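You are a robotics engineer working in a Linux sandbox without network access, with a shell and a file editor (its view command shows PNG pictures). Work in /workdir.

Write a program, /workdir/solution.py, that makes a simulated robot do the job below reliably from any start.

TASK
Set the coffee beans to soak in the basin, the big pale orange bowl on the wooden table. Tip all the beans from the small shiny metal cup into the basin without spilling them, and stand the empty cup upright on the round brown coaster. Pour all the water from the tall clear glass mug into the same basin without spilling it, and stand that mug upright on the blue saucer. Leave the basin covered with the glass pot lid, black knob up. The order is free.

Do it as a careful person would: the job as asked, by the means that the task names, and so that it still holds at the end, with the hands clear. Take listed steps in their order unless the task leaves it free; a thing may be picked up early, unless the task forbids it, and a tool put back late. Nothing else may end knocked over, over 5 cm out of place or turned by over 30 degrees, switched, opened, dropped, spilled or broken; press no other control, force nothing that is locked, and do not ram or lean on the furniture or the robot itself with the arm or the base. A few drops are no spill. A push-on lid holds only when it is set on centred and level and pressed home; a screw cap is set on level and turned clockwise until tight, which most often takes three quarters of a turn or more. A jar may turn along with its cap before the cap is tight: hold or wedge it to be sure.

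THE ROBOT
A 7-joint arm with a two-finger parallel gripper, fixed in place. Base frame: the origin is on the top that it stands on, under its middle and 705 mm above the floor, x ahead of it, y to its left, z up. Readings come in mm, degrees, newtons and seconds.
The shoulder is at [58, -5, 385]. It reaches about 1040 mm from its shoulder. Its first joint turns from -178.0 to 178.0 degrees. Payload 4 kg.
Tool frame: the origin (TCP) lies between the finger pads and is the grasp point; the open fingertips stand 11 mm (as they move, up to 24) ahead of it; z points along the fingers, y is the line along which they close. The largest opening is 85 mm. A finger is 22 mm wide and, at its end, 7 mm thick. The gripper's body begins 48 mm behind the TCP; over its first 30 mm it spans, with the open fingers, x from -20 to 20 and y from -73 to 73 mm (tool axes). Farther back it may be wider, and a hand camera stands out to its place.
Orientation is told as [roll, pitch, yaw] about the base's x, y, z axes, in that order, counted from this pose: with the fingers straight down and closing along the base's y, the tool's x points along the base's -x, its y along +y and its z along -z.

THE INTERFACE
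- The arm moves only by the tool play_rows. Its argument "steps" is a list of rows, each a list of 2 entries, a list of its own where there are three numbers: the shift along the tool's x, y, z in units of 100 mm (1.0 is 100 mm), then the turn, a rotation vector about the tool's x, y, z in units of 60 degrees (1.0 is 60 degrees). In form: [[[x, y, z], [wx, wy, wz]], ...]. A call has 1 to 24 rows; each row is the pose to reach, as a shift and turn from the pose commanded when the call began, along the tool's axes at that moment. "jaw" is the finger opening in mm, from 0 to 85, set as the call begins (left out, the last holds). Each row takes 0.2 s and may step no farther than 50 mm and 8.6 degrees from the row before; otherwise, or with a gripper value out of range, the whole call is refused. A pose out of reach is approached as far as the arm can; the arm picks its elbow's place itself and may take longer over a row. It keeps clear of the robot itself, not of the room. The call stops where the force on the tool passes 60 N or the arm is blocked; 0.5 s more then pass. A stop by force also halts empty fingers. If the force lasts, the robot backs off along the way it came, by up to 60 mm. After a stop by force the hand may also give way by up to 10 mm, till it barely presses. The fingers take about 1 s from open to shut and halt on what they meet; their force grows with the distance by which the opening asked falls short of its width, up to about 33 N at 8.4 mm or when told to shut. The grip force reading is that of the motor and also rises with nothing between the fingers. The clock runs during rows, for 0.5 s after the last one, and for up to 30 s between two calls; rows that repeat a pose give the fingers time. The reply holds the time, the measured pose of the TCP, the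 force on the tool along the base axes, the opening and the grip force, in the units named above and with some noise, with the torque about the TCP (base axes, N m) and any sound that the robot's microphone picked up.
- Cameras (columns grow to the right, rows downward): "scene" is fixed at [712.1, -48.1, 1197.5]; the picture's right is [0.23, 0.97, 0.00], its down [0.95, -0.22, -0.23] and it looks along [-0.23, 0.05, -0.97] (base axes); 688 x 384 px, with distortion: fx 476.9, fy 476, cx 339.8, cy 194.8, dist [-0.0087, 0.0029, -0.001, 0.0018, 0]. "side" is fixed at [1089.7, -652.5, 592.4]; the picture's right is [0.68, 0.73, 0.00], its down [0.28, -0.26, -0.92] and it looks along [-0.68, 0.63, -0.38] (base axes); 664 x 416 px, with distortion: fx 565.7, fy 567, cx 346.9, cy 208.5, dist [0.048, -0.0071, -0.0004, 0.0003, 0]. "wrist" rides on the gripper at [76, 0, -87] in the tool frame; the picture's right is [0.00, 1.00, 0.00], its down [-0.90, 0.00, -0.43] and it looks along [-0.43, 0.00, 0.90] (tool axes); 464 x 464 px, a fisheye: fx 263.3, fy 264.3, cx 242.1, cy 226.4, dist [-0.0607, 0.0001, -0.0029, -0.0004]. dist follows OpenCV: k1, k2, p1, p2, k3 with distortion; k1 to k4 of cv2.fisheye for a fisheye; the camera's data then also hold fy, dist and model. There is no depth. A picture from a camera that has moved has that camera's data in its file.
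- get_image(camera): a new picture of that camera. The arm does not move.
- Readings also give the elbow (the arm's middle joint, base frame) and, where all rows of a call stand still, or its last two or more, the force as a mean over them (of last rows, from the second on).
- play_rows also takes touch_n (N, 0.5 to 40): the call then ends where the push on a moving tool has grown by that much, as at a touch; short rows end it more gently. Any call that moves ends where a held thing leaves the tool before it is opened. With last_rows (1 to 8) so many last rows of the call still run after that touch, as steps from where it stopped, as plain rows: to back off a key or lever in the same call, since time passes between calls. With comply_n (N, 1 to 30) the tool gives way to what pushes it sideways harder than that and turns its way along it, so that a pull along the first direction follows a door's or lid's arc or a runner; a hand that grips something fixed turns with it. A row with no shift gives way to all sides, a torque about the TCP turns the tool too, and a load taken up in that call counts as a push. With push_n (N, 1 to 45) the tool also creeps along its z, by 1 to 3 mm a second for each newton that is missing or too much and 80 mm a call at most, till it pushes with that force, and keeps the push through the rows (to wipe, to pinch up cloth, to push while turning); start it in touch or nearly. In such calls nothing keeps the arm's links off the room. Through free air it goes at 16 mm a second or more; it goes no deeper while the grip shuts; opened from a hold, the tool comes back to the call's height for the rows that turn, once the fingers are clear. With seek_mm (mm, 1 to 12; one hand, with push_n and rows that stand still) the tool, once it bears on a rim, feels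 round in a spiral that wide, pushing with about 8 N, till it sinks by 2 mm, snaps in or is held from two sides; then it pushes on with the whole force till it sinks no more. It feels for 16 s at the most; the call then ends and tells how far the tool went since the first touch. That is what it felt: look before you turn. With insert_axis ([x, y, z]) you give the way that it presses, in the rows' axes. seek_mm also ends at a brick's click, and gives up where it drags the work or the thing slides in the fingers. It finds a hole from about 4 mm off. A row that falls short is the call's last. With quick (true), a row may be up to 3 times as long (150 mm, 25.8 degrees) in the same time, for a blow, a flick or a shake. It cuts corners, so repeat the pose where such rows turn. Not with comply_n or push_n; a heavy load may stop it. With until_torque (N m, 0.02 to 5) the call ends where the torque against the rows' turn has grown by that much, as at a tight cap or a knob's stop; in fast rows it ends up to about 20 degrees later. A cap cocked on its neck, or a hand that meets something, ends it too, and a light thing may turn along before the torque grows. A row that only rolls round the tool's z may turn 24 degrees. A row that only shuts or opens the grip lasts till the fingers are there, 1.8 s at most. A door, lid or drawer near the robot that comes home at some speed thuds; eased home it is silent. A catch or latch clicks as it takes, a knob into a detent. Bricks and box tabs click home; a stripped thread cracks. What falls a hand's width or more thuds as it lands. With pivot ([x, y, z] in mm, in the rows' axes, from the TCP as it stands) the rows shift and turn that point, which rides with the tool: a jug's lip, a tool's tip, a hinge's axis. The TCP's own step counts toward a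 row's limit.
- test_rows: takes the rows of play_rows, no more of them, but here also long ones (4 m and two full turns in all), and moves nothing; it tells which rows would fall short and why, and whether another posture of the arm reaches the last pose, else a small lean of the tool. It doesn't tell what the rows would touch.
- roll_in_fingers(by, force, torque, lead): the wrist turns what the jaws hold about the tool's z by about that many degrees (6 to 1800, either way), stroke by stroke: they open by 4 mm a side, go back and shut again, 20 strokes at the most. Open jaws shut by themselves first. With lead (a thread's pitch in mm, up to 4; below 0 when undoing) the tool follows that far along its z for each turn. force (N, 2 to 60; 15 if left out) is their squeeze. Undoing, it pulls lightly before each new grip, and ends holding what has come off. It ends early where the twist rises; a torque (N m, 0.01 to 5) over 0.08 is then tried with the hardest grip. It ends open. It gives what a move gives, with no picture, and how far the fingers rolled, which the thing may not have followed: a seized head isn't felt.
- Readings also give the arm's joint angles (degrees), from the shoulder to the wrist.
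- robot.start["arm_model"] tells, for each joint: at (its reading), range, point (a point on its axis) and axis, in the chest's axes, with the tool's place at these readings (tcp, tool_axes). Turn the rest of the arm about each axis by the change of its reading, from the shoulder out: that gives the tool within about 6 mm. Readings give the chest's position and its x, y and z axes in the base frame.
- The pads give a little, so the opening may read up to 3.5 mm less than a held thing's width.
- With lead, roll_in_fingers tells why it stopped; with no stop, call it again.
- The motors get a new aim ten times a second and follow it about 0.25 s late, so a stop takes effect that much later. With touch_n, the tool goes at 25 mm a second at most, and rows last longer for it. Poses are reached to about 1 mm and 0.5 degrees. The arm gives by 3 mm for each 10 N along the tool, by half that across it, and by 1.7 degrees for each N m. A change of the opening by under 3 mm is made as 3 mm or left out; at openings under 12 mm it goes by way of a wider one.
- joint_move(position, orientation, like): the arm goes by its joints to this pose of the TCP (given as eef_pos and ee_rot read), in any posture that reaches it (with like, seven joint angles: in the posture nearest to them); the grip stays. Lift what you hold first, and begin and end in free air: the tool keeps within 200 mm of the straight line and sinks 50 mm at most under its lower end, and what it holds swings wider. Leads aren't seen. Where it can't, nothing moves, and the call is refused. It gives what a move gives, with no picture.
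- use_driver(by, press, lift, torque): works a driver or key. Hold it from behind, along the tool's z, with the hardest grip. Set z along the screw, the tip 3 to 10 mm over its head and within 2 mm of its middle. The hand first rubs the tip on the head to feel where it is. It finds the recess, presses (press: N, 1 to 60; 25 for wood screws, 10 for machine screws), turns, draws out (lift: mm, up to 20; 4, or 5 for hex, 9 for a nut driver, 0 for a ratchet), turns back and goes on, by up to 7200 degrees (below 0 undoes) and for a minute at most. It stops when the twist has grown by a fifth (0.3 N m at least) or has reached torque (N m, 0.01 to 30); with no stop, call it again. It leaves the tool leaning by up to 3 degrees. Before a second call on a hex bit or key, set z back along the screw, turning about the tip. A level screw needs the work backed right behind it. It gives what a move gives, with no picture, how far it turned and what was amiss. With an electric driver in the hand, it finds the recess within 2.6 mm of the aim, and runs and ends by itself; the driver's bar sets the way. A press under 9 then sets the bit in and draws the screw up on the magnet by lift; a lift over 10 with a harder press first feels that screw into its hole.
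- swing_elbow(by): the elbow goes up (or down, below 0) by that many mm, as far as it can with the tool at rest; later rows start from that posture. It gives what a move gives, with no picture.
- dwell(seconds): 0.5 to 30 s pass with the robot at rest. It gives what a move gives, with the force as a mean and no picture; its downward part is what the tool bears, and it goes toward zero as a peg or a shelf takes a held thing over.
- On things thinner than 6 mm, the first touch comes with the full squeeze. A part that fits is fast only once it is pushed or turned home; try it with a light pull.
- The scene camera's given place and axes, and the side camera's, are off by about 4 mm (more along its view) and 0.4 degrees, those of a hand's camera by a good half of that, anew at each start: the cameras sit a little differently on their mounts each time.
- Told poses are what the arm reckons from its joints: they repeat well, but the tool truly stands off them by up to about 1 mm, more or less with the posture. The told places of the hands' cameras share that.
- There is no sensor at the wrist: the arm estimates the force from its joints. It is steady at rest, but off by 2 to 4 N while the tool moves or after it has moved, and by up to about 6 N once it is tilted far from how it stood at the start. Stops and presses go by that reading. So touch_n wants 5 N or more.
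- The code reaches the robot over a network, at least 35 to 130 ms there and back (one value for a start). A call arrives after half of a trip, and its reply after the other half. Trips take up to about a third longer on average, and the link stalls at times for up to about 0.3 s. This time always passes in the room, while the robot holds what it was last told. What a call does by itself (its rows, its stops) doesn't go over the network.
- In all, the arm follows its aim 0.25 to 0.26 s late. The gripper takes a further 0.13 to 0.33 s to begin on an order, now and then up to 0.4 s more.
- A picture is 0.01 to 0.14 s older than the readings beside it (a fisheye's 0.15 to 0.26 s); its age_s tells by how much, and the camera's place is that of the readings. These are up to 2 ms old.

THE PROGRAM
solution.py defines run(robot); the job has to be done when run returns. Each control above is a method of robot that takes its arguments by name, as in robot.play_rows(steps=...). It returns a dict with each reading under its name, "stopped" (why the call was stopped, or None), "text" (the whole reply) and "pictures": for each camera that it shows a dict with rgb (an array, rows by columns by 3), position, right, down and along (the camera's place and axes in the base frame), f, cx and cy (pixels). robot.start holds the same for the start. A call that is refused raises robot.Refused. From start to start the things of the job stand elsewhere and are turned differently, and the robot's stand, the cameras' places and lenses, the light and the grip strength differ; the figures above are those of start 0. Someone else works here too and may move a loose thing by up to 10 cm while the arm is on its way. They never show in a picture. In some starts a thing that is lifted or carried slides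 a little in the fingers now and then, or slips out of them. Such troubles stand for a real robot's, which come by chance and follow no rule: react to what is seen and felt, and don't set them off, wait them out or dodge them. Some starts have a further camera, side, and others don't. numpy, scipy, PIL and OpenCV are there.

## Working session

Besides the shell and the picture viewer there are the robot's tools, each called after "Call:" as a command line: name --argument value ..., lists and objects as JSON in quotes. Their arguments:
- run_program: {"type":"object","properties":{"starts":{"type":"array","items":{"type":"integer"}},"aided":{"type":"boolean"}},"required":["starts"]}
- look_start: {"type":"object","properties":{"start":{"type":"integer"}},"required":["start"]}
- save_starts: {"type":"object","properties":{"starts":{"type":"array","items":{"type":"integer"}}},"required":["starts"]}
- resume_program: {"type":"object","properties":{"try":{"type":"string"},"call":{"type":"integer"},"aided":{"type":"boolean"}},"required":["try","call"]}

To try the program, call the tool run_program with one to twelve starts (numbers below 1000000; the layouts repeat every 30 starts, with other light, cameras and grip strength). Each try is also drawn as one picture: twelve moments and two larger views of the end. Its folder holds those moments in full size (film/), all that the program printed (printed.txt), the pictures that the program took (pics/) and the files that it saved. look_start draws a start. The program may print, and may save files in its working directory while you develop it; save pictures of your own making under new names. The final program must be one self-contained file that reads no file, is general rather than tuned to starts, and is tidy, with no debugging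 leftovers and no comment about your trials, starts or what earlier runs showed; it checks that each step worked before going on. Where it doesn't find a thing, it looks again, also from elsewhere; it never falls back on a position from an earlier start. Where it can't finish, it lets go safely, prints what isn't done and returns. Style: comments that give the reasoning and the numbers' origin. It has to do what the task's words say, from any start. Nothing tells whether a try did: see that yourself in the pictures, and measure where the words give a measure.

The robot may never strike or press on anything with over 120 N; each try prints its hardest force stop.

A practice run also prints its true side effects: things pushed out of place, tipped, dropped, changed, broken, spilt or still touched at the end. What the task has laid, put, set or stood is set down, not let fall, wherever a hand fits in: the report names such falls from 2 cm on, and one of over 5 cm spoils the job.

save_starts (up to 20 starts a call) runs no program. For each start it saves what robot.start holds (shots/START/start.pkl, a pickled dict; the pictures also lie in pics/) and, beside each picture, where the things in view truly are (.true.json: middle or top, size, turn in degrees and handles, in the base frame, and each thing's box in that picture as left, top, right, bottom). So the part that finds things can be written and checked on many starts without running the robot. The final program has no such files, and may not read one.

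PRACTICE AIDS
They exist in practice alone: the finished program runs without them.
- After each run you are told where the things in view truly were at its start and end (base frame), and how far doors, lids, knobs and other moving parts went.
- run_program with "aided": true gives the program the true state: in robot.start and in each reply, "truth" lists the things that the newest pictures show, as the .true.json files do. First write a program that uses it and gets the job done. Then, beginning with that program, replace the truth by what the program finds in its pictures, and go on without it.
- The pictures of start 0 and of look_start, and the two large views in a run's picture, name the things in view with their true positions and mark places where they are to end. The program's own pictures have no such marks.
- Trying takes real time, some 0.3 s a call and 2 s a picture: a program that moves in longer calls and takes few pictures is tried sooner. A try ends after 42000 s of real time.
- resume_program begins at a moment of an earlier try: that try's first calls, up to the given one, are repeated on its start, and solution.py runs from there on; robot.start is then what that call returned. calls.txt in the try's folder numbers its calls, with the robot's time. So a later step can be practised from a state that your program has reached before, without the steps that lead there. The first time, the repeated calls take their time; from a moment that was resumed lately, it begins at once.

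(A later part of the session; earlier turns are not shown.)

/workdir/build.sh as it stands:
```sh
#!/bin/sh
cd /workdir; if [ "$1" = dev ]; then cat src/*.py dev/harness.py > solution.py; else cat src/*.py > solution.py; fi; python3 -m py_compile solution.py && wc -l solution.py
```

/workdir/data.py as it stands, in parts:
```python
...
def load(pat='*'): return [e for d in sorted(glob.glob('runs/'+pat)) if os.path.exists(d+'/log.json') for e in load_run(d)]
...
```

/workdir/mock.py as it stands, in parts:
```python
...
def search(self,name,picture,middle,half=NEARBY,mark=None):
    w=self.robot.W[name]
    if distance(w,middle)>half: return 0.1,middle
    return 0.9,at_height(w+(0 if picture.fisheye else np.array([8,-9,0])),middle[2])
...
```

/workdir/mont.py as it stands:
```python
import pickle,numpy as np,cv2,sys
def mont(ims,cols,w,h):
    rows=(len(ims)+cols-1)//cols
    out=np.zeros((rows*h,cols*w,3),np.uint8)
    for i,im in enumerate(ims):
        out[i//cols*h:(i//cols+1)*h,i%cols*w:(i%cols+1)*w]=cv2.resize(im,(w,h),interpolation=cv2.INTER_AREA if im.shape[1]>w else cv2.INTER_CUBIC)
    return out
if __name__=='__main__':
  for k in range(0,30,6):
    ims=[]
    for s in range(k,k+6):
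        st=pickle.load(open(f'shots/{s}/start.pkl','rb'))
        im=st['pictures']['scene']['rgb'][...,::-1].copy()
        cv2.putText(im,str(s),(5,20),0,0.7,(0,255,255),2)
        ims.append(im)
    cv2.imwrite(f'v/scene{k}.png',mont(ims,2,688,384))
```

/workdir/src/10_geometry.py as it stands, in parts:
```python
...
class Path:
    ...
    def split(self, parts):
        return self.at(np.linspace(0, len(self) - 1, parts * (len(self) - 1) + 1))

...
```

Call:
run_program --starts '[25,26,28]' --aided true

```text
start 25: the program ran to its end; ended at 506 s after 220 calls; force stops 0; side effects: none; picture: runs/020_start25/film.png
truly, at the start (base frame, mm): cup of coffee beans middle [305.0, 274.0, 35.0], turned 75.0 degrees; popcorn bowl middle [640.0, 35.0, 43.0], turned -69.0 degrees; cork coaster middle [210.0, 189.0, 3.0], turned 68.0 degrees; glass mug middle [896.0, -232.0, 75.0], turned -7.0 degrees; saucer middle [583.0, -291.0, 8.0], turned 151.0 degrees; glass pot lid middle [354.0, -141.0, 28.0], turned -45.0 degrees
truly, at the end (base frame, mm): cup of coffee beans middle [210.0, 190.0, 41.0], turned 138.0 degrees; popcorn bowl middle [640.0, 35.0, 43.0], turned -69.0 degrees; cork coaster middle [210.0, 189.0, 3.0], turned 68.0 degrees; glass mug middle [896.0, -232.0, 75.0], turned -7.0 degrees; saucer middle [583.0, -291.0, 8.0], turned 151.0 degrees; glass pot lid middle [354.0, -141.0, 28.0], turned -45.0 degrees; coffee pad middle [-159.0, 301.0, 18.0], turned -135.0 degrees; coffee pad middle [-159.0, 301.0, 6.0], turned -135.0 degrees
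truly, parts that move: coffee mill drawer slides from 0 (shut) to 75 (open) mm: 0 at the start, 0 to 0 on the way, 0 at the end; coffee mill crank turns from 0 (shut) to 360 (open) degrees: 0 at the start, 0 to 0 on the way, 0 at the end
 [312.0, 280.0, 150.0] yaw 127.0 126.0 tilt 87
    [191] 468.3 play_ pick_up_fallen_cup [315.  288.7 151.5] F[-1.3 -0.9  0.4] gap 61.2 36.1  
    [192] 471.3 joint joint_leg [560.  312.9 215.2] F[-1.9  0.8  1.3] gap 61.2 36.0 rel [ 1.2 -0.3 -9.4] tilt 59 / 62  
    [193] 474.5 joint joint_leg [601.4 362.3 326.8] F[-2.   0.2 -0.6] gap 61.2 35.6 rel [ 1.3 -0.8 -9. ] tilt 49 / 50  
    [194] 478.0 joint joint_leg [448.9 335.5 360. ] F[-0.5  0.6  0.2] gap 61.2 36.4 rel [ 1.4 -1.2 -9.1] tilt 38 / 39  
    [195] 480.6 joint joint_leg [219.9 180.5 380.3] F[-0.8  2.2 -1.4] gap 61.2 36.4 rel [ 0.8 -0.4 -9.6] tilt 17 / 20  
    [196] 483.4 joint <genexpr> [219.5 180.2 141. ] F[-1.7 -0.2  2.6] gap 61.2 36.2 rel [ 1.3 -0.2 -9.1] tilt 16 / 20  
  fit [-1.9  0.  -1.2  2.5] dip 25 height 42 ahead 0
    [199] 486.1 play_ carry_over [210.7 189.1 162.5] F[-1.4  1.1  0.2] gap 61.2 36.2 rel [ 1.1 -0.1 -9.5] tilt 4 / 0  
    [200] 489.0 play_ confirm [336.9  63.2 193. ] F[-2.   1.1 -0.8] gap 61.2 35.8 rel [ 1.2 -0.6 -9.7] tilt 26 / 30  
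  fit [-1.9  0.  -1.5  1.8] dip 25 height 42 ahead 0
  search coaster locate confirm score 0.89 off [-0.9  0.3] err [-0.4  0.3]
    [202] 492.2 play_ confirm [210.2 188.7 161.9] F[-1.2 -0.1  0.8] gap 61.2 35.4 rel [ 1.1 -0.7 -9.9] tilt 3 / 0  
solution.py:1720: RuntimeWarning: invalid value encountered in arccos
  x=f" rel {rel} tilt {t['tilt']} / {np.degrees(np.arccos(A[2,2])):.0f}"
    [203] 494.2 play_ come_down [210.1 190.3  77.6] F[-1.3 -0.9  1.3] gap 61.2 35.7 rel [ 0.6 -0.4 -9.6] tilt 4 / nan  
  fit [-2.2  0.  -0.5  2.9] dip 25 height 42 ahead 0
    [205] 498.7 play_ touch_down [209.4 189.7  51.5] F[-3.6  1.6  1.2] gap 61.2 35.9 rel [ 0.5  0.1 -9.5] tilt 0 / nan stopped in row 15: the force on the tool changed by as much as was asked; the commanded po 
    [206] 501.2 play_ let_go [209.4 189.7  51.5] F[-3.5  1.6  1.8] gap 85.0 0.1  
    [207] 503.4 play_ put_on_target [264.8 134.8  87.9] F[-3.5  0.4  1.7] gap 85.0 0.0  
  search coaster locate put_on_target score 0.77 off [4.1 2. ] err [3.6 2.8]
    [209] 505.8 play_ put_on_target [216.7 181.7 143.4] F[-1.8  0.5  1.5] gap 85.0 0.1  
  search cup locate put_on_target score 0.93 off [1.2 1.6] err [0.7 1.4]
  search cup locate_fallen_cup locate score 0.41 off [-10.   -4.6] err [-10.6  -4.8]
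RESULT True True {'name': 'cup of coffee beans', 'centre': [210.0, 190.0, 41.0], 'size': [64.0, 62.0, 70.0], 'yaw': 138.0, 'tilt': 0, 'foot_top_z': [6.0, 76.0]}
END sim 505.8 calls 210 real 1020 cpu 41

start 26: the program ran to its end; ended at 484 s after 206 calls; force stops 0; side effects: none; picture: runs/020_start26/film.png
truly, at the start (base frame, mm): cup of coffee beans middle [692.0, 163.0, 35.0], turned -73.0 degrees; popcorn bowl middle [518.0, -135.0, 43.0], turned 79.0 degrees; cork coaster middle [488.0, 202.0, 3.0], turned 79.0 degrees; glass mug middle [230.0, -472.0, 75.0], turned -54.0 degrees; saucer middle [102.0, -239.0, 8.0], turned 155.0 degrees; glass pot lid middle [283.0, 71.0, 28.0], turned -135.0 degrees
truly, at the end (base frame, mm): cup of coffee beans middle [486.0, 206.0, 41.0], turned 120.0 degrees; popcorn bowl middle [518.0, -135.0, 43.0], turned 79.0 degrees; cork coaster middle [488.0, 202.0, 3.0], turned 79.0 degrees; glass mug middle [230.0, -472.0, 75.0], turned -54.0 degrees; saucer middle [102.0, -239.0, 8.0], turned 155.0 degrees; glass pot lid middle [283.0, 71.0, 28.0], turned -135.0 degrees
truly, parts that move: coffee mill drawer slides from 0 (shut) to 75 (open) mm: 0 at the start, 0 to 0 on the way, 0 at the end; coffee mill crank turns from 0 (shut) to 360 (open) degrees: 0 at the start, 0 to 0 on the way, 0 at the end
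.3 0.0  
  greyness 0.47 az 452 place err [ 2.7 -0.2]
    [185] 446.9 play_ close_on [689.6 169.   29.8] F[-0.3 -0.3 -1. ] gap 85.3 0.0  
    [186] TRUTH cup moved during play_rows [687.0, 162.0, 30.0] -> [690.0, 161.0, 30.0] yaw 44.0 53.0 tilt 87
    [186] 449.6 play_ close_on [689.5 169.2  30.2] F[ 0.3 -0.3 -1.7] gap 60.8 35.0  
    [187] TRUTH cup moved during play_rows [690.0, 161.0, 30.0] -> [690.0, 161.0, 151.0] yaw 53.0 53.0 tilt 87
    [187] 453.8 play_ pick_up_fallen_cup [689.1 169.3 151.6] F[ 0.3  0.3 -2.5] gap 60.8 35.4  
    [188] 458.7 joint <genexpr> [493.8 190.5 380.9] F[ 0.3  0.2 -2.2] gap 60.8 35.2 rel [ 0.1  0.2 -8.4] tilt 17 / 20  
    [189] 460.8 joint <genexpr> [494.2 191.  140.5] F[ 0.5  0.2 -0.8] gap 60.8 35.5 rel [ 0.5  0.3 -7.8] tilt 17 / 20  
  fit [-2.2  0.6 -2.8  4.2] dip 25 height 42 ahead 0
    [192] 463.8 play_ carry_over [487.5 201.2 163. ] F[ 0.2 -0.7 -2.1] gap 60.8 35.3 rel [ 0.9  0.  -8. ] tilt 3 / 0  
    [193] 466.4 play_ confirm [546.8 101.8 194.5] F[-1.   0.3 -1. ] gap 60.8 35.1 rel [ 0.2  0.5 -7.6] tilt 42 / 45  
  fit [-3.1  0.6 -3.1  2.8] dip 25 height 42 ahead 0
  search coaster locate confirm score 0.85 off [1.1 0.8] err [1.1 0.2]
    [195] 469.9 play_ confirm [486.5 201.8 162.7] F[ 0.  -0.9 -1.6] gap 60.8 35.5 rel [ 0.4  0.4 -7.7] tilt 3 / 0  
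    [196] 471.9 play_ come_down [486.5 205.2  79. ] F[-0.1 -0.1 -1.3] gap 60.8 35.0 rel [ 0.1  0.5 -7. ] tilt 3 / 0  
  fit [1.1 0.6 0.4 4. ] dip 25 height 43 ahead 4
    [198] 476.6 play_ touch_down [486.8 205.5  49.9] F[-0.7 -0.3 -0.3] gap 60.8 35.3 rel [ 0.9  0.4 -7.9] tilt 3 / 0 stopped in row 16: the force on the tool changed by as much as was asked; the commanded po 
    [199] TRUTH cup moved during play_rows [486.0, 206.0, 42.0] -> [486.0, 206.0, 41.0] yaw 117.0 120.0 tilt 0
    [199] 479.6 play_ let_go [486.9 205.6  49.9] F[-1.  -0.2 -0.8] gap 85.3 0.1  
    [200] 481.9 play_ put_on_target [525.  137.9  85.1] F[-0.1  0.1 -2.6] gap 85.3 0.1  
  search coaster locate put_on_target score 0.88 off [ 0.2 -2.7] err [ 1.2 -2.5]
    [202] 484.1 play_ put_on_target [495.7 191.6 142.3] F[ 0.   0.5 -0.4] gap 85.3 0.0  
  search cup locate put_on_target score 0.92 off [-2.8  3.4] err [ 0.2 -0.4]
  search cup locate_fallen_cup locate score 0.31 off [  5.2 -13. ] err [  8.2 -16.8]
RESULT True True {'name': 'cup of coffee beans', 'centre': [486.0, 206.0, 41.0], 'size': [64.0, 62.0, 70.0], 'yaw': 120.0, 'tilt': 0, 'foot_top_z': [6.0, 76.0]}
END sim 484.1 calls 203 real 968 cpu 40

start 28: the program ran to its end; ended at 457 s after 197 calls; force stops 0; side effects: none; picture: runs/020_start28/film.png
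truly, at the start (base frame, mm): cup of coffee beans middle [317.0, 9.0, 35.0], turned -119.0 degrees; popcorn bowl middle [470.0, -466.0, 43.0], turned 96.0 degrees; cork coaster middle [399.0, -141.0, 3.0], turned 45.0 degrees; glass mug middle [508.0, -659.0, 75.0], turned 119.0 degrees; saucer middle [245.0, -669.0, 8.0], turned 12.0 degrees; glass pot lid middle [150.0, -350.0, 28.0], turned -90.0 degrees
truly, at the end (base frame, mm): cup of coffee beans middle [399.0, -143.0, 41.0], turned -130.0 degrees; popcorn bowl middle [470.0, -466.0, 43.0], turned 96.0 degrees; cork coaster middle [399.0, -141.0, 3.0], turned 45.0 degrees; glass mug middle [508.0, -659.0, 75.0], turned 119.0 degrees; saucer middle [245.0, -669.0, 8.0], turned 12.0 degrees; glass pot lid middle [150.0, -350.0, 28.0], turned -90.0 degrees
truly, parts that move: coffee mill drawer slides from 0 (shut) to 75 (open) mm: 0 at the start, 0 to 0 on the way, 0 at the end; coffee mill crank turns from 0 (shut) to 360 (open) degrees: 0 at the start, 0 to 0 on the way, 0 at the end; kitchen scale tare button slides from 0 (shut) to 2 (open) mm: -0 at the start, -0 to -0 on the way, -0 at the end
1  30.9] F[-0.1 -0.2  1.5] gap 61.2 24.7  
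    [174] TRUTH cup moved during play_rows [332.0, 1.0, 30.0] -> [331.0, 1.0, 152.0] yaw -99.0 -100.0 tilt 87
    [174] 420.2 play_ pick_up_fallen_cup [337.9   3.1 152.8] F[ 0.4 -0.4 -0.8] gap 61.2 24.7  
    [175] 423.4 joint <genexpr> [ 601.  -173.1  341.7] F[ 1.5 -1.6 -1.1] gap 61.2 23.5 rel [ 1.  -0.5 -6.7] tilt 48 / 50  
    [176] 425.8 joint <genexpr> [ 625.4 -296.5  717.9] F[ 2.4 -0.3 -0.1] gap 61.2 24.3 rel [ 1.   0.5 -6.7] tilt 59 / 58  
    [177] 428.7 joint joint_leg [ 650.9 -330.5  533.9] F[ 1.9  1.  -0.3] gap 61.2 24.1 rel [ 1.6  0.5 -6.6] tilt 60 / 61  
    [178] 430.6 joint joint_leg [ 605.1 -315.3  341.4] F[ 2.1 -0.8 -0.7] gap 61.2 24.7 rel [ 1.4  0.2 -6.4] tilt 52 / 54  
    [179] 433.2 joint <genexpr> [ 389.2 -150.6  141.1] F[ 3.3 -1.  -0.5] gap 61.2 24.7 rel [ 1.3 -0.8 -7.1] tilt 16 / 20  
  fit [-1.1  0.6 -2.   3.8] dip 25 height 42 ahead 0
    [182] 436.0 play_ carry_over [ 398.8 -143.   162.7] F[ 2.3 -1.5 -0.2] gap 61.2 24.6 rel [ 1.6 -0.1 -6.7] tilt 3 / 0  
    [183] 439.6 play_ confirm [ 367.8 -254.1  192. ] F[ 4.  -1.1 -2.6] gap 61.2 24.1 rel [ 1.4 -0.2 -7.1] tilt 42 / 45  
  fit [-1.5  0.  -2.8  1.9] dip 25 height 42 ahead 0
  search coaster locate confirm score 0.85 off [-0.3 -0.8] err [-1.  -2.4]
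    [185] 443.3 play_ confirm [ 399.1 -143.1  163.8] F[ 4.6 -1.9 -1.4] gap 61.2 24.4 rel [ 1.4  0.1 -6.8] tilt 3 / 0  
    [186] 445.4 play_ come_down [ 398.2 -142.6   77.4] F[3.9 0.4 0.1] gap 61.2 24.5 rel [ 1.7 -0.8 -7.4] tilt 4 / 0  
  fit [-0.7  0.5 -1.7  4.9] dip 25 height 42 ahead 0
    [188] 450.3 play_ touch_down [ 398.9 -143.    48.5] F[ 4.   2.  -2.3] gap 60.8 24.1 rel [ 0.8  0.7 -6.5] tilt 0 / 0 stopped in row 17: the force on the tool changed by as much as was asked; the commanded po 
    [189] 452.9 play_ let_go [ 399.  -143.1   48.4] F[ 3.6  1.7 -1.6] gap 84.7 0.0  
    [190] 455.0 play_ put_on_target [ 343.8 -197.8   85.3] F[ 3.8  1.2 -0.2] gap 84.7 0.0  
  search coaster locate put_on_target score 0.87 off [-3.9 -0.2] err [-4.5 -2.3]
    [192] 457.2 play_ put_on_target [ 390.3 -152.1  141.1] F[ 4.1 -2.  -1.6] gap 84.7 0.0  
  search cup locate put_on_target score 0.94 off [ 1.4 -0.7] err [ 0.8 -0.8]
  search cup locate_fallen_cup locate score 0.34 off [-1.5  8.3] err [-2.   8.1]
RESULT True True {'name': 'cup of coffee beans', 'centre': [399.0, -143.0, 41.0], 'size': [64.0, 62.0, 70.0], 'yaw': -130.0, 'tilt': 0, 'foot_top_z': [6.0, 76.0]}
END sim 457.2 calls 193 real 877 cpu 45
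```

```bash
cd /workdir; for s in 25 26 28; do echo == $s; grep "LAY\|RESULT\|Setback\|grey\|FIXTURE\|locate_fallen_cup locate score 0.[5-9]" runs/020_start$s/printed.txt | cut -c1-130; done; grep -h "TRUTH" runs/020_*/printed.txt | grep -v "TRUTH cup" | head
```

```text
== 25
LAY mouth at -91.82267855404618 [309.6 279.1   0. ]
  search cup locate_fallen_cup locate score 0.75 off [-39.7  33.6] err [-0.1  3.7]
  search cup locate_fallen_cup locate score 0.75 off [ 1.8 -1.1] err [0.4 2.4]
  greyness -0.08 az 88 place err [-1.   2.2]
Setback: the lying cup's mouth is not at this end.
  search cup locate_fallen_cup locate score 0.76 off [ 1.2 -0.5] err [0.2 1.8]
  greyness 0.42 az 268 place err [-1.5  1.6]
RESULT True True {'name': 'cup of coffee beans', 'centre': [211.0, 190.0, 41.0], 'size': [64.0, 62.0, 70.0], 'yaw': 135.0, 'tilt':
LAY mouth at -21.822678554046178 [309.6 279.1   0. ]
  search cup locate_fallen_cup locate score 0.75 off [ 6.5 -4.5] err [1.  1.1]
  greyness 0.51 az 336 place err [0.9 1.4]
RESULT True True {'name': 'cup of coffee beans', 'centre': [211.0, 190.0, 41.0], 'size': [64.0, 62.0, 70.0], 'yaw': 136.0, 'tilt':
LAY mouth at 68.17732144595382 [309.6 279.1   0. ]
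  search cup locate_fallen_cup locate score 0.72 off [-37.1  33.9] err [-0.5  3. ]
  search cup locate_fallen_cup locate score 0.73 off [-0.3 -0.7] err [-1.1  2.1]
  greyness 0.42 az 68 place err [-1.2  2.4]
RESULT True True {'name': 'cup of coffee beans', 'centre': [210.0, 190.0, 41.0], 'size': [64.0, 62.0, 70.0], 'yaw': 138.0, 'tilt':
== 26
LAY mouth at -125.5672105599114 [685.5 161.    0. ]
  search cup locate_fallen_cup locate score 0.79 off [-37.2  32.1] err [2.3 3.1]
  search cup locate_fallen_cup locate score 0.78 off [-0.  -1.3] err [2.9 0.9]
  greyness 0.45 az 236 place err [1.8 1.5]
RESULT True True {'name': 'cup of coffee beans', 'centre': [489.0, 204.0, 41.0], 'size': [64.0, 62.0, 70.0], 'yaw': -28.0, 'tilt':
LAY mouth at -85.5672105599114 [685.5 161.    0. ]
  search cup locate_fallen_cup locate score 0.72 off [  1.1 -14.8] err [ 2.9 -0.7]
  greyness 0.49 az 276 place err [ 2.7 -0.8]
Setback: a move fell short (the held thing left the tool; the commanded pose is now the measured one).
  search cup locate_fallen_cup locate score 0.79 off [ 35.9 103.4] err [-0.5  4. ]
  search cup locate_fallen_cup locate score 0.71 off [ 1.3 -2. ] err [-0.1  1.8]
  greyness 0.67 az 136 place err [-0.5  1.7]
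RESULT True True {'name': 'cup of coffee beans', 'centre': [487.0, 206.0, 41.0], 'size': [64.0, 62.0, 70.0], 'yaw': 68.0, 'tilt': 
LAY mouth at 94.43278944008858 [685.5 161.    0. ]
  search cup locate_fallen_cup locate score 0.73 off [-39.9  34.4] err [-1.4  3.4]
  search cup locate_fallen_cup locate score 0.76 off [ 2.  -2.8] err [0.7 0.7]
  greyness -0.06 az 272 place err [0.7 1. ]
Setback: the lying cup's mouth is not at this end.
  search cup locate_fallen_cup locate score 0.78 off [ 1.9 -1.3] err [ 2.6 -0.3]
  greyness 0.47 az 452 place err [ 2.7 -0.2]
RESULT True True {'name': 'cup of coffee beans', 'centre': [486.0, 206.0, 41.0], 'size': [64.0, 62.0, 70.0], 'yaw': 120.0, 'tilt':
== 28
LAY mouth at -109.58087069793058 [330.6   2.    0. ]
  search cup locate_fallen_cup locate score 0.78 off [-38.1  28.2] err [-1.5 -0.9]
  search cup locate_fallen_cup locate score 0.80 off [ 0.2 -0.3] err [-1.6 -1.1]
  greyness -0.09 az 72 place err [-1.4 -1.2]
Setback: the lying cup's mouth is not at this end.
  search cup locate_fallen_cup locate score 0.80 off [1.3 1.6] err [-0.2  0.5]
  greyness 0.39 az 252 place err [-0.   0.7]
RESULT True True {'name': 'cup of coffee beans', 'centre': [400.0, -139.0, 41.0], 'size': [64.0, 62.0, 70.0], 'yaw': -151.0, 'tilt
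LAY mouth at -69.58087069793056 [330.6   2.    0. ]
  search cup locate_fallen_cup locate score 0.76 off [  4.8 -11.7] err [ 0.3 -1. ]
  greyness 0.50 az 292 place err [ 0.3 -0.8]
RESULT True True {'name': 'cup of coffee beans', 'centre': [399.0, -142.0, 41.0], 'size': [64.0, 62.0, 70.0], 'yaw': -133.0, 'tilt
LAY mouth at 20.419129302069422 [330.6   2.    0. ]
  search cup locate_fallen_cup locate score 0.78 off [-40.5  27. ] err [-2.  -2.1]
  search cup locate_fallen_cup locate score 0.76 off [2.  0.1] err [ 0.2 -1.6]
  greyness 0.58 az 20 place err [ 0.1 -0.6]
RESULT True True {'name': 'cup of coffee beans', 'centre': [399.0, -143.0, 41.0], 'size': [64.0, 62.0, 70.0], 'yaw': -130.0, 'tilt
```

View /workdir/runs/020_start25/film.png

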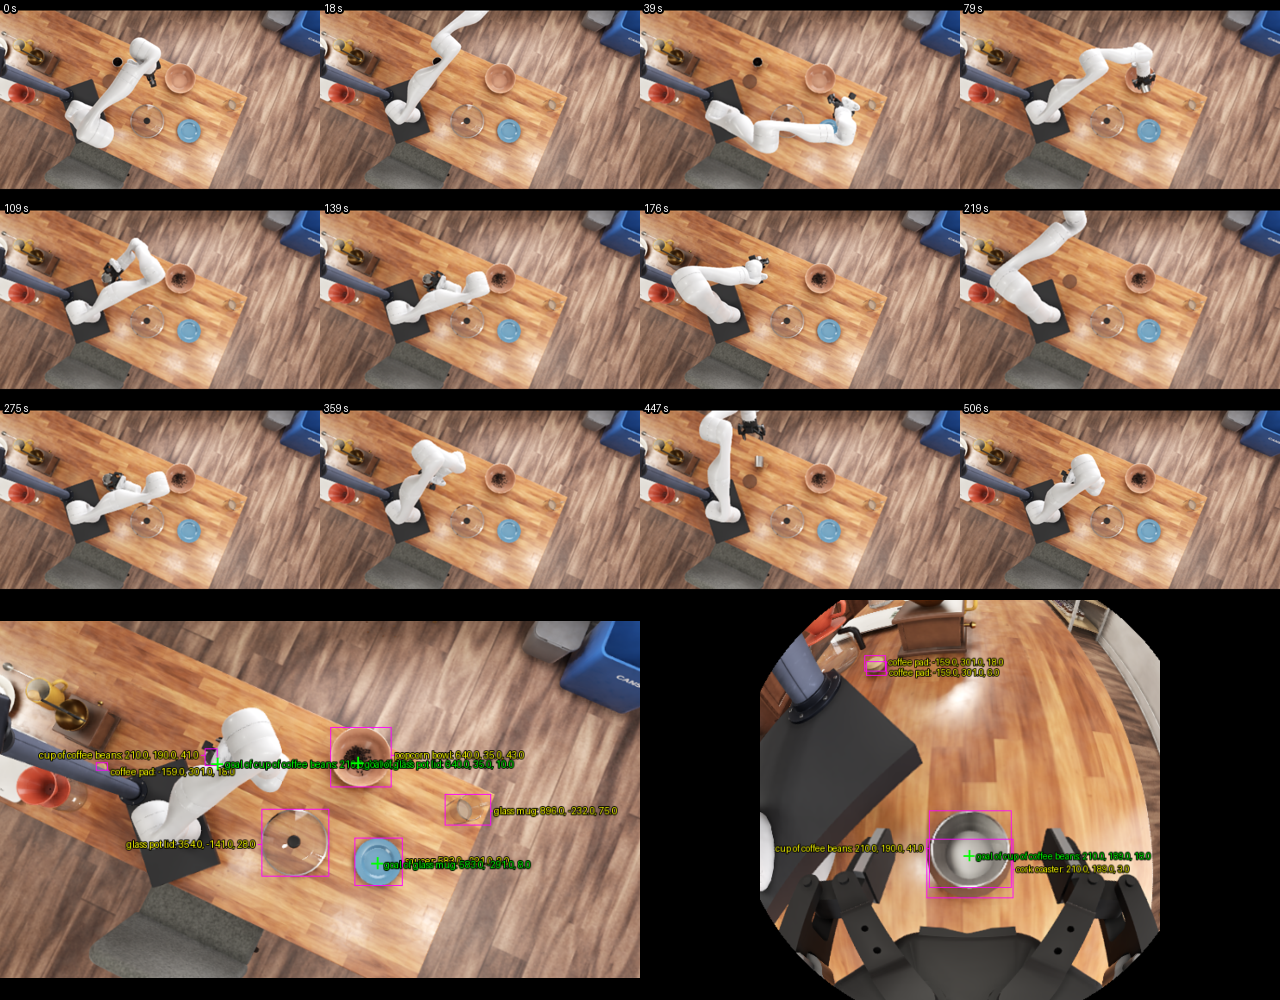

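```bash
cd /workdir && ./build.sh && cp -r src old/src_v5 && sed -i "s/    if distance(w,middle)>half: return 0.1,middle/    if distance(w,middle)>half or mark=='fallen_cup': return 0.1,middle/" mock.py && (OMP_NUM_THREADS=1 timeout 560 python3 mock.py "range(0,15)" > o1.txt 2>&1 & OMP_NUM_THREADS=1 timeout 560 python3 mock.py "range(15,30)" > o2.txt 2>&1; wait); cat o1.txt o2.txt | cut -c1-170 | paste -s -d' ' | sed 's/== /\n/g' | cut -c1-200
```

```text
1685 solution.py

0 None    sim 176 calls 60 pics 33 cpu 16 {'cup': 0, 'mug': 0, 'lid': 0} {'cup': np.float64(13.0), 'mug': np.float64(12.0)} top 821 
1 None    sim 235 calls 82 pics 37 cpu 15 {'cup': 0, 'mug': 0, 'lid': 0} {'cup': np.float64(13.0), 'mug': np.float64(13.0)} top 488 
2 None    sim 190 calls 61 pics 33 cpu 23 {'cup': 0, 'mug': 0, 'lid': 0} {'cup': np.float64(13.0), 'mug': np.float64(12.0)} top 660 
3 None    sim 179 calls 61 pics 33 cpu 15 {'cup': 0, 'mug': 0, 'lid': 0} {'cup': np.float64(13.0), 'mug': np.float64(12.0)} top 613 
4 None    sim 186 calls 62 pics 33 cpu 15 {'cup': 0, 'mug': 0, 'lid': 0} {'cup': np.float64(13.0), 'mug': np.float64(12.0)} top 867 
5 None    sim 212 calls 70 pics 35 cpu 15 {'cup': 0, 'mug': 0, 'lid': 0} {'cup': np.float64(13.0), 'mug': np.float64(14.0)} top 624 
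6 None    sim 185 calls 61 pics 33 cpu 15 {'cup': 0, 'mug': 0, 'lid': 0} {'cup': np.float64(13.0), 'mug': np.float64(12.0)} top 888 
7 None    sim 205 calls 68 pics 35 cpu 15 {'cup': 0, 'mug': 0, 'lid': 0} {'cup': np.float64(13.0), 'mug': np.float64(14.0)} top 524 
8 None    sim 186 calls 61 pics 33 cpu 15 {'cup': 0, 'mug': 0, 'lid': 0} {'cup': np.float64(13.0), 'mug': np.float64(12.0)} top 877 
9 None    sim 192 calls 63 pics 33 cpu 16 {'cup': 0, 'mug': 0, 'lid': 0} {'cup': np.float64(13.0), 'mug': np.float64(12.0)} top 770 
10 None    sim 185 calls 63 pics 33 cpu 23 {'cup': 0, 'mug': 0, 'lid': 0} {'cup': np.float64(13.0), 'mug': np.float64(12.0)} top 824 
11 None    sim 189 calls 61 pics 33 cpu 15 {'cup': 0, 'mug': 0, 'lid': 0} {'cup': np.float64(13.0), 'mug': np.float64(12.0)} top 463 
12 None    sim 178 calls 61 pics 33 cpu 18 {'cup': 0, 'mug': 0, 'lid': 0} {'cup': np.float64(13.0), 'mug': np.float64(12.0)} top 848 
13 None    sim 175 calls 59 pics 33 cpu 16 {'cup': 0, 'mug': 0, 'lid': 0} {'cup': np.float64(13.0), 'mug': np.float64(12.0)} top 551 
14 None    sim 201 calls 71 pics 35 cpu 17 {'cup': 0, 'mug': 0, 'lid': 0} {'cup': np.float64(13.0), 'mug': np.float64(14.0)} top 744 
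15 None    sim 179 calls 62 pics 33 cpu 12 {'cup': 0, 'mug': 0, 'lid': 0} {'cup': np.float64(13.0), 'mug': np.float64(12.0)} top 553 
16 None    sim 171 calls 60 pics 33 cpu 13 {'cup': 0, 'mug': 0, 'lid': 0} {'cup': np.float64(13.0), 'mug': np.float64(12.0)} top 703 
17 None    sim 181 calls 60 pics 33 cpu 16 {'cup': 0, 'mug': 0, 'lid': 0} {'cup': np.float64(13.0), 'mug': np.float64(12.0)} top 380 
18 None    sim 202 calls 69 pics 35 cpu 16 {'cup': 0, 'mug': 0, 'lid': 0} {'cup': np.float64(13.0), 'mug': np.float64(14.0)} top 740 
19 None    sim 181 calls 60 pics 33 cpu 14 {'cup': 0, 'mug': 0, 'lid': 0} {'cup': np.float64(13.0), 'mug': np.float64(12.0)} top 585 
20 None    sim 179 calls 62 pics 33 cpu 15 {'cup': 0, 'mug': 0, 'lid': 0} {'cup': np.float64(13.0), 'mug': np.float64(12.0)} top 579 
21 None    sim 181 calls 61 pics 33 cpu 15 {'cup': 0, 'mug': 0, 'lid': 0} {'cup': np.float64(13.0), 'mug': np.float64(12.0)} top 674 
22 None    sim 183 calls 60 pics 33 cpu 16 {'cup': 0, 'mug': 0, 'lid': 0} {'cup': np.float64(13.0), 'mug': np.float64(12.0)} top 623 
23 None    sim 179 calls 59 pics 33 cpu 15 {'cup': 0, 'mug': 0, 'lid': 0} {'cup': np.float64(13.0), 'mug': np.float64(12.0)} top 510 
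24 None    sim 186 calls 62 pics 33 cpu 16 {'cup': 0, 'mug': 0, 'lid': 0} {'cup': np.float64(13.0), 'mug': np.float64(12.0)} top 786 
25 None    sim 186 calls 61 pics 33 cpu 14 {'cup': 0, 'mug': 0, 'lid': 0} {'cup': np.float64(13.0), 'mug': np.float64(12.0)} top 440 
26 None    sim 183 calls 63 pics 33 cpu 15 {'cup': 0, 'mug': 0, 'lid': 0} {'cup': np.float64(13.0), 'mug': np.float64(12.0)} top 628 
27 None    sim 193 calls 64 pics 33 cpu 14 {'cup': 0, 'mug': 0, 'lid': 0} {'cup': np.float64(13.0), 'mug': np.float64(12.0)} top 686 
28 None    sim 221 calls 75 pics 35 cpu 13 {'cup': 0, 'mug': 0, 'lid': 0} {'cup': np.float64(13.0), 'mug': np.float64(14.0)} top 710 
29 None    sim 180 calls 60 pics 33 cpu 16 {'cup': 0, 'mug': 0, 'lid': 0} {'cup': np.float64(13.0), 'mug': np.float64(12.0)} top 756
```

```bash
cd /workdir && cp solution.py old/solution_021.py && grep -c "PROXY\|truth" solution.py
```

```text
0
```

Call:
run_program --starts '[444,445,446,447,448,449,450,452,454,457,464,468]'

```text
start 444: the program ran to its end; ended at 267 s after 108 calls; force stops 0; side effects: none; picture: runs/021_start444/film.png
truly, at the start (base frame, mm): cup of coffee beans middle [541.0, 50.0, 35.0], turned -5.0 degrees; popcorn bowl middle [438.0, -259.0, 43.0], turned -68.0 degrees; cork coaster middle [306.0, 97.0, 3.0], turned 98.0 degrees; glass mug middle [338.0, -727.0, 75.0], turned -147.0 degrees; saucer middle [137.0, -540.0, 8.0], turned -93.0 degrees; glass pot lid middle [150.0, -300.0, 28.0], turned -90.0 degrees
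truly, at the end (base frame, mm): cup of coffee beans middle [307.0, 97.0, 41.0], turned 73.0 degrees; popcorn bowl middle [438.0, -259.0, 43.0], turned -68.0 degrees; cork coaster middle [306.0, 97.0, 3.0], turned 98.0 degrees; glass mug middle [122.0, -537.0, 80.0], turned 171.0 degrees; saucer middle [137.0, -540.0, 8.0], turned -93.0 degrees; glass pot lid middle [437.0, -259.0, 114.0], turned -90.0 degrees
truly, parts that move: coffee mill drawer slides from 0 (shut) to 75 (open) mm: 0 at the start, 0 to 0 on the way, 0 at the end

start 445: the program ran to its end; ended at 254 s after 102 calls; force stops 0; side effects: none; picture: runs/021_start445/film.png
truly, at the start (base frame, mm): cup of coffee beans middle [305.0, 274.0, 35.0], turned 75.0 degrees; popcorn bowl middle [640.0, 35.0, 43.0], turned -69.0 degrees; cork coaster middle [210.0, 189.0, 3.0], turned 68.0 degrees; glass mug middle [896.0, -232.0, 75.0], turned -6.0 degrees; saucer middle [583.0, -291.0, 8.0], turned 151.0 degrees; glass pot lid middle [354.0, -141.0, 28.0], turned -45.0 degrees
truly, at the end (base frame, mm): cup of coffee beans middle [212.0, 189.0, 41.0], turned 137.0 degrees; popcorn bowl middle [640.0, 35.0, 43.0], turned -69.0 degrees; cork coaster middle [210.0, 189.0, 3.0], turned 68.0 degrees; glass mug middle [587.0, -312.0, 80.0], turned -77.0 degrees; saucer middle [583.0, -291.0, 8.0], turned 151.0 degrees; glass pot lid middle [639.0, 38.0, 114.0], turned -75.0 degrees
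truly, parts that move: coffee mill drawer slides from 0 (shut) to 75 (open) mm: 0 at the start, 0 to 0 on the way, 0 at the end

start 446: the program ran to its end; ended at 238 s after 100 calls; force stops 0; side effects: none; picture: runs/021_start446/film.png
truly, at the start (base frame, mm): cup of coffee beans middle [692.0, 163.0, 35.0], turned -73.0 degrees; popcorn bowl middle [518.0, -135.0, 43.0], turned 79.0 degrees; cork coaster middle [488.0, 202.0, 3.0], turned 79.0 degrees; glass mug middle [230.0, -472.0, 75.0], turned -54.0 degrees; saucer middle [102.0, -239.0, 8.0], turned 155.0 degrees; glass pot lid middle [283.0, 71.0, 28.0], turned -135.0 degrees
truly, at the end (base frame, mm): cup of coffee beans middle [486.0, 202.0, 41.0], turned -150.0 degrees; popcorn bowl middle [518.0, -135.0, 43.0], turned 79.0 degrees; cork coaster middle [488.0, 202.0, 3.0], turned 79.0 degrees; glass mug middle [91.0, -251.0, 80.0], turned -123.0 degrees; saucer middle [102.0, -239.0, 8.0], turned 155.0 degrees; glass pot lid middle [517.0, -134.0, 114.0], turned -120.0 degrees
truly, parts that move: coffee mill drawer slides from 0 (shut) to 75 (open) mm: 0 at the start, 0 to 0 on the way, 0 at the end

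start 447: the program ran to its end; ended at 255 s after 102 calls; force stops 0; side effects: none; picture: runs/021_start447/film.png
truly, at the start (base frame, mm): cup of coffee beans middle [400.0, 206.0, 35.0], turned 23.0 degrees; popcorn bowl middle [474.0, -210.0, 43.0], turned -77.0 degrees; cork coaster middle [228.0, 81.0, 3.0], turned 55.0 degrees; glass mug middle [529.0, -504.0, 75.0], turned -82.0 degrees; saucer middle [317.0, -586.0, 8.0], turned -139.0 degrees; glass pot lid middle [27.0, -309.0, 28.0], turned 92.0 degrees
truly, at the end (base frame, mm): cup of coffee beans middle [226.0, 81.0, 41.0], turned 118.0 degrees; popcorn bowl middle [474.0, -210.0, 43.0], turned -77.0 degrees; cork coaster middle [228.0, 81.0, 3.0], turned 55.0 degrees; glass mug middle [314.0, -606.0, 80.0], turned -92.0 degrees; saucer middle [317.0, -586.0, 8.0], turned -139.0 degrees; glass pot lid middle [475.0, -210.0, 114.0], turned 92.0 degrees
truly, parts that move: coffee mill drawer slides from 0 (shut) to 75 (open) mm: 0 at the start, 0 to 0 on the way, 0 at the end

start 448: the program ran to its end; ended at 327 s after 135 calls; force stops 0; side effects: none; picture: runs/021_start448/film.png
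truly, at the start (base frame, mm): cup of coffee beans middle [317.0, 9.0, 35.0], turned -119.0 degrees; popcorn bowl middle [470.0, -466.0, 43.0], turned 96.0 degrees; cork coaster middle [399.0, -141.0, 3.0], turned 45.0 degrees; glass mug middle [508.0, -659.0, 75.0], turned 119.0 degrees; saucer middle [245.0, -669.0, 8.0], turned 12.0 degrees; glass pot lid middle [150.0, -350.0, 28.0], turned -90.0 degrees
truly, at the end (base frame, mm): cup of coffee beans middle [398.0, -140.0, 41.0], turned -168.0 degrees; popcorn bowl middle [470.0, -466.0, 43.0], turned 96.0 degrees; cork coaster middle [399.0, -141.0, 3.0], turned 45.0 degrees; glass mug middle [263.0, -689.0, 80.0], turned -39.0 degrees; saucer middle [245.0, -669.0, 8.0], turned 12.0 degrees; glass pot lid middle [470.0, -466.0, 114.0], turned -105.0 degrees
truly, parts that move: coffee mill drawer slides from 0 (shut) to 75 (open) mm: 0 at the start, 0 to 0 on the way, 0 at the end
Setback: the mug has slid in the fingers.

start 449: the program ran to its end; ended at 253 s after 103 calls; force stops 0; side effects: none; picture: runs/021_start449/film.png
truly, at the start (base frame, mm): cup of coffee beans middle [502.0, 181.0, 35.0], turned -115.0 degrees; popcorn bowl middle [663.0, 14.0, 43.0], turned 40.0 degrees; cork coaster middle [172.0, 278.0, 3.0], turned -100.0 degrees; glass mug middle [917.0, -253.0, 75.0], turned -39.0 degrees; saucer middle [506.0, -143.0, 8.0], turned -178.0 degrees; glass pot lid middle [322.0, 58.0, 28.0], turned 65.0 degrees
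truly, at the end (base frame, mm): cup of coffee beans middle [173.0, 279.0, 41.0], turned -175.0 degrees; popcorn bowl middle [663.0, 14.0, 43.0], turned 40.0 degrees; cork coaster middle [172.0, 278.0, 3.0], turned -100.0 degrees; glass mug middle [513.0, -125.0, 80.0], turned 60.0 degrees; saucer middle [506.0, -143.0, 8.0], turned -178.0 degrees; glass pot lid middle [663.0, 13.0, 114.0], turned 110.0 degrees
truly, parts that move: coffee mill drawer slides from 0 (shut) to 75 (open) mm: 0 at the start, 0 to 0 on the way, 0 at the end; coffee mill crank turns from 0 (shut) to 360 (open) degrees: 0 at the start, 0 to 0 on the way, 0 at the end

start 450: the program ran to its end; ended at 233 s after 98 calls; force stops 0; side effects: none; picture: runs/021_start450/film.png
truly, at the start (base frame, mm): cup of coffee beans middle [771.0, 96.0, 35.0], turned 61.0 degrees; popcorn bowl middle [554.0, -18.0, 43.0], turned -60.0 degrees; cork coaster middle [636.0, 383.0, 3.0], turned -62.0 degrees; glass mug middle [174.0, -263.0, 75.0], turned 176.0 degrees; saucer middle [386.0, -147.0, 8.0], turned 52.0 degrees; glass pot lid middle [354.0, 141.0, 28.0], turned -135.0 degrees
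truly, at the end (base frame, mm): cup of coffee beans middle [637.0, 383.0, 41.0], turned 121.0 degrees; popcorn bowl middle [554.0, -18.0, 43.0], turned -60.0 degrees; cork coaster middle [636.0, 383.0, 3.0], turned -62.0 degrees; glass mug middle [379.0, -164.0, 80.0], turned -119.0 degrees; saucer middle [386.0, -147.0, 8.0], turned 52.0 degrees; glass pot lid middle [553.0, -17.0, 114.0], turned -135.0 degrees
truly, parts that move: coffee mill drawer slides from 0 (shut) to 75 (open) mm: 0 at the start, 0 to 0 on the way, 0 at the end

start 452: the program ran to its end; ended at 327 s after 156 calls; force stops 0; side effects: glass mug is still touched; picture: runs/021_start452/film.png
truly, at the start (base frame, mm): cup of coffee beans middle [305.0, 431.0, 35.0], turned -24.0 degrees; popcorn bowl middle [371.0, 251.0, 43.0], turned 38.0 degrees; cork coaster middle [29.0, 344.0, 3.0], turned -101.0 degrees; glass mug middle [542.0, 78.0, 75.0], turned 70.0 degrees; saucer middle [687.0, -129.0, 8.0], turned -6.0 degrees; glass pot lid middle [260.0, -230.0, 28.0], turned -98.0 degrees
truly, at the end (base frame, mm): cup of coffee beans middle [28.0, 344.0, 41.0], turned -26.0 degrees; popcorn bowl middle [371.0, 251.0, 43.0], turned 38.0 degrees; cork coaster middle [29.0, 344.0, 3.0], turned -101.0 degrees; glass mug middle [534.0, 71.0, 263.0], turned 86.0 degrees; saucer middle [687.0, -129.0, 8.0], turned -6.0 degrees; glass pot lid middle [260.0, -230.0, 28.0], turned -98.0 degrees
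truly, parts that move: coffee mill drawer slides from 0 (shut) to 75 (open) mm: 0 at the start, 0 to 0 on the way, 0 at the end
Setback: nothing bears the mug.
Setback: nothing bears the mug.
Setback: nothing bears the mug.
Setback: nothing bears the mug.
Setback: nothing bears the mug.
Setback: nothing bears the mug.
Setback: nothing bears the mug.
Setback: nothing bears the mug.
Setback: nothing bears the mug.
Not done: the mug has not been emptied into the basin.
Not done: the mug is not on the saucer.
Not done: the lid is not on the basin.

start 454: the program ran to its end; ended at 285 s after 122 calls; force stops 0; side effects: none; picture: runs/021_start454/film.png
truly, at the start (base frame, mm): cup of coffee beans middle [269.0, 522.0, 35.0], turned -172.0 degrees; popcorn bowl middle [446.0, 376.0, 43.0], turned -176.0 degrees; cork coaster middle [187.0, 770.0, 3.0], turned -174.0 degrees; glass mug middle [424.0, -79.0, 75.0], turned 25.0 degrees; saucer middle [454.0, 125.0, 8.0], turned -40.0 degrees; glass pot lid middle [150.0, 350.0, 28.0], turned -90.0 degrees
truly, at the end (base frame, mm): cup of coffee beans middle [185.0, 774.0, 41.0], turned -167.0 degrees; popcorn bowl middle [446.0, 376.0, 43.0], turned -176.0 degrees; cork coaster middle [187.0, 770.0, 3.0], turned -174.0 degrees; glass mug middle [467.0, 130.0, 80.0], turned 37.0 degrees; saucer middle [454.0, 125.0, 8.0], turned -40.0 degrees; glass pot lid middle [446.0, 376.0, 114.0], turned -89.0 degrees
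truly, parts that move: coffee mill drawer slides from 0 (shut) to 75 (open) mm: 0 at the start, 0 to 0 on the way, 0 at the end; coffee mill crank turns from 0 (shut) to 360 (open) degrees: 0 at the start, 0 to 0 on the way, 0 at the end
Setback: the mug has slid in the fingers.

start 457: the program ran to its end; ended at 278 s after 109 calls; force stops 0; side effects: none; picture: runs/021_start457/film.png
truly, at the start (base frame, mm): cup of coffee beans middle [367.0, 84.0, 35.0], turned -140.0 degrees; popcorn bowl middle [479.0, -384.0, 43.0], turned 174.0 degrees; cork coaster middle [328.0, -97.0, 3.0], turned -63.0 degrees; glass mug middle [383.0, -724.0, 75.0], turned 88.0 degrees; saucer middle [187.0, -662.0, 8.0], turned -65.0 degrees; glass pot lid middle [150.0, -350.0, 28.0], turned -90.0 degrees
truly, at the end (base frame, mm): cup of coffee beans middle [329.0, -98.0, 41.0], turned -174.0 degrees; popcorn bowl middle [479.0, -384.0, 43.0], turned 175.0 degrees; cork coaster middle [328.0, -97.0, 3.0], turned -63.0 degrees; glass mug middle [203.0, -685.0, 80.0], turned -39.0 degrees; saucer middle [187.0, -662.0, 8.0], turned -65.0 degrees; glass pot lid middle [479.0, -386.0, 114.0], turned -90.0 degrees
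truly, parts that move: coffee mill drawer slides from 0 (shut) to 75 (open) mm: 0 at the start, 0 to 0 on the way, 0 at the end; coffee mill crank turns from 0 (shut) to 360 (open) degrees: 0 at the start, 0 to 0 on the way, 0 at the end

start 464: the program ran to its end; ended at 382 s after 160 calls; force stops 0; side effects: none; picture: runs/021_start464/film.png
truly, at the start (base frame, mm): cup of coffee beans middle [397.0, -211.0, 35.0], turned -14.0 degrees; popcorn bowl middle [478.0, -372.0, 43.0], turned -174.0 degrees; cork coaster middle [432.0, 74.0, 3.0], turned -24.0 degrees; glass mug middle [461.0, -570.0, 75.0], turned -114.0 degrees; saucer middle [77.0, -705.0, 8.0], turned -48.0 degrees; glass pot lid middle [150.0, -350.0, 28.0], turned -90.0 degrees
truly, at the end (base frame, mm): cup of coffee beans middle [433.0, 76.0, 41.0], turned -13.0 degrees; popcorn bowl middle [478.0, -372.0, 43.0], turned -174.0 degrees; cork coaster middle [432.0, 74.0, 3.0], turned -24.0 degrees; glass mug middle [83.0, -721.0, 80.0], turned -71.0 degrees; saucer middle [77.0, -705.0, 8.0], turned -49.0 degrees; glass pot lid middle [477.0, -371.0, 114.0], turned -90.0 degrees
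truly, parts that move: coffee mill crank turns from 0 (shut) to 360 (open) degrees: 0 at the start, 0 to 0 on the way, 0 at the end; coffee mill drawer slides from 0 (shut) to 75 (open) mm: 0 at the start, 0 to 0 on the way, 0 at the end
Setback: the mug has slid in the fingers.
Setback: the mug has slid in the fingers.

start 468: the program ran to its end; ended at 270 s after 111 calls; force stops 0; side effects: none; picture: runs/021_start468/film.png
truly, at the start (base frame, mm): cup of coffee beans middle [428.0, -217.0, 35.0], turned 49.0 degrees; popcorn bowl middle [419.0, -484.0, 43.0], turned 35.0 degrees; cork coaster middle [455.0, -3.0, 3.0], turned -2.0 degrees; glass mug middle [334.0, -780.0, 75.0], turned 103.0 degrees; saucer middle [136.0, -702.0, 8.0], turned -68.0 degrees; glass pot lid middle [150.0, -350.0, 28.0], turned -90.0 degrees
truly, at the end (base frame, mm): cup of coffee beans middle [454.0, -2.0, 41.0], turned 79.0 degrees; popcorn bowl middle [419.0, -484.0, 43.0], turned 35.0 degrees; cork coaster middle [455.0, -3.0, 3.0], turned -2.0 degrees; glass mug middle [152.0, -711.0, 80.0], turned -30.0 degrees; saucer middle [136.0, -702.0, 8.0], turned -68.0 degrees; glass pot lid middle [421.0, -485.0, 114.0], turned -105.0 degrees
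```

```bash
cd /workdir; sed -n 36,100p runs/021_start452/calls.txt | paste - - - - ; ls runs/021_start452; python3 - <<'E'
import glob,json,cv2
from mont import mont
d='runs/021_start452'
fs=sorted(glob.glob(d+'/pics/*wrist.png'))
ims=[]
for f in fs[12:30]:
    j=json.load(open(f[:-4]+'.json'))
    im=cv2.resize(cv2.imread(f),(310,310)); cv2.putText(im,f.split('/')[-1][:3]+' '+str([round(v) for v in j['position']]),(3,14),0,.5,(0,255,255),1); ims.append(im)
cv2.imwrite('v/t.png',mont(ims,6,310,310))
E
```

```text
36 99.2 s play_rows	37 101.5 s play_rows	38 101.6 s get_image	39 105.9 s play_rows
40 108.4 s play_rows	41 110.6 s play_rows	42 110.6 s get_image	43 112.5 s play_rows
44 112.5 s get_image	45 112.7 s get_image	46 120.2 s joint_move	47 124.6 s joint_move
48 129.0 s joint_move	49 129.0 s get_image	50 131.2 s play_rows	51 131.2 s get_image
52 135.4 s play_rows	53 138.0 s play_rows	54 142.1 s play_rows	55 142.2 s get_image
56 146.8 s play_rows	57 148.3 s play_rows	58 150.0 s play_rows	59 150.2 s test_rows
60 151.8 s play_rows	61 153.9 s play_rows	62 154.0 s get_image	63 157.5 s play_rows
64 162.3 s play_rows	65 164.2 s play_rows	66 166.6 s play_rows	67 167.7 s play_rows
68 167.7 s get_image	69 167.9 s get_image	70 171.2 s play_rows	71 172.4 s play_rows
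72 172.5 s test_rows	73 173.8 s play_rows	74 175.8 s play_rows	75 175.8 s get_image
76 179.4 s play_rows	77 184.2 s play_rows	78 186.1 s play_rows	79 188.5 s play_rows
80 189.6 s play_rows	81 189.7 s get_image	82 189.8 s get_image	83 193.1 s play_rows
84 194.3 s play_rows	85 194.4 s test_rows	86 195.5 s play_rows	87 197.5 s play_rows
88 197.5 s get_image	89 203.5 s play_rows	90 205.4 s play_rows	91 207.8 s play_rows
92 208.9 s play_rows	93 209.0 s get_image	94 209.2 s get_image	95 212.4 s play_rows
96 213.5 s play_rows	97 213.6 s test_rows	98 215.0 s play_rows	99 217.1 s play_rows
100 217.1 s get_image			
calls.txt
film
film.png
pics
printed.txt
solution.py
```

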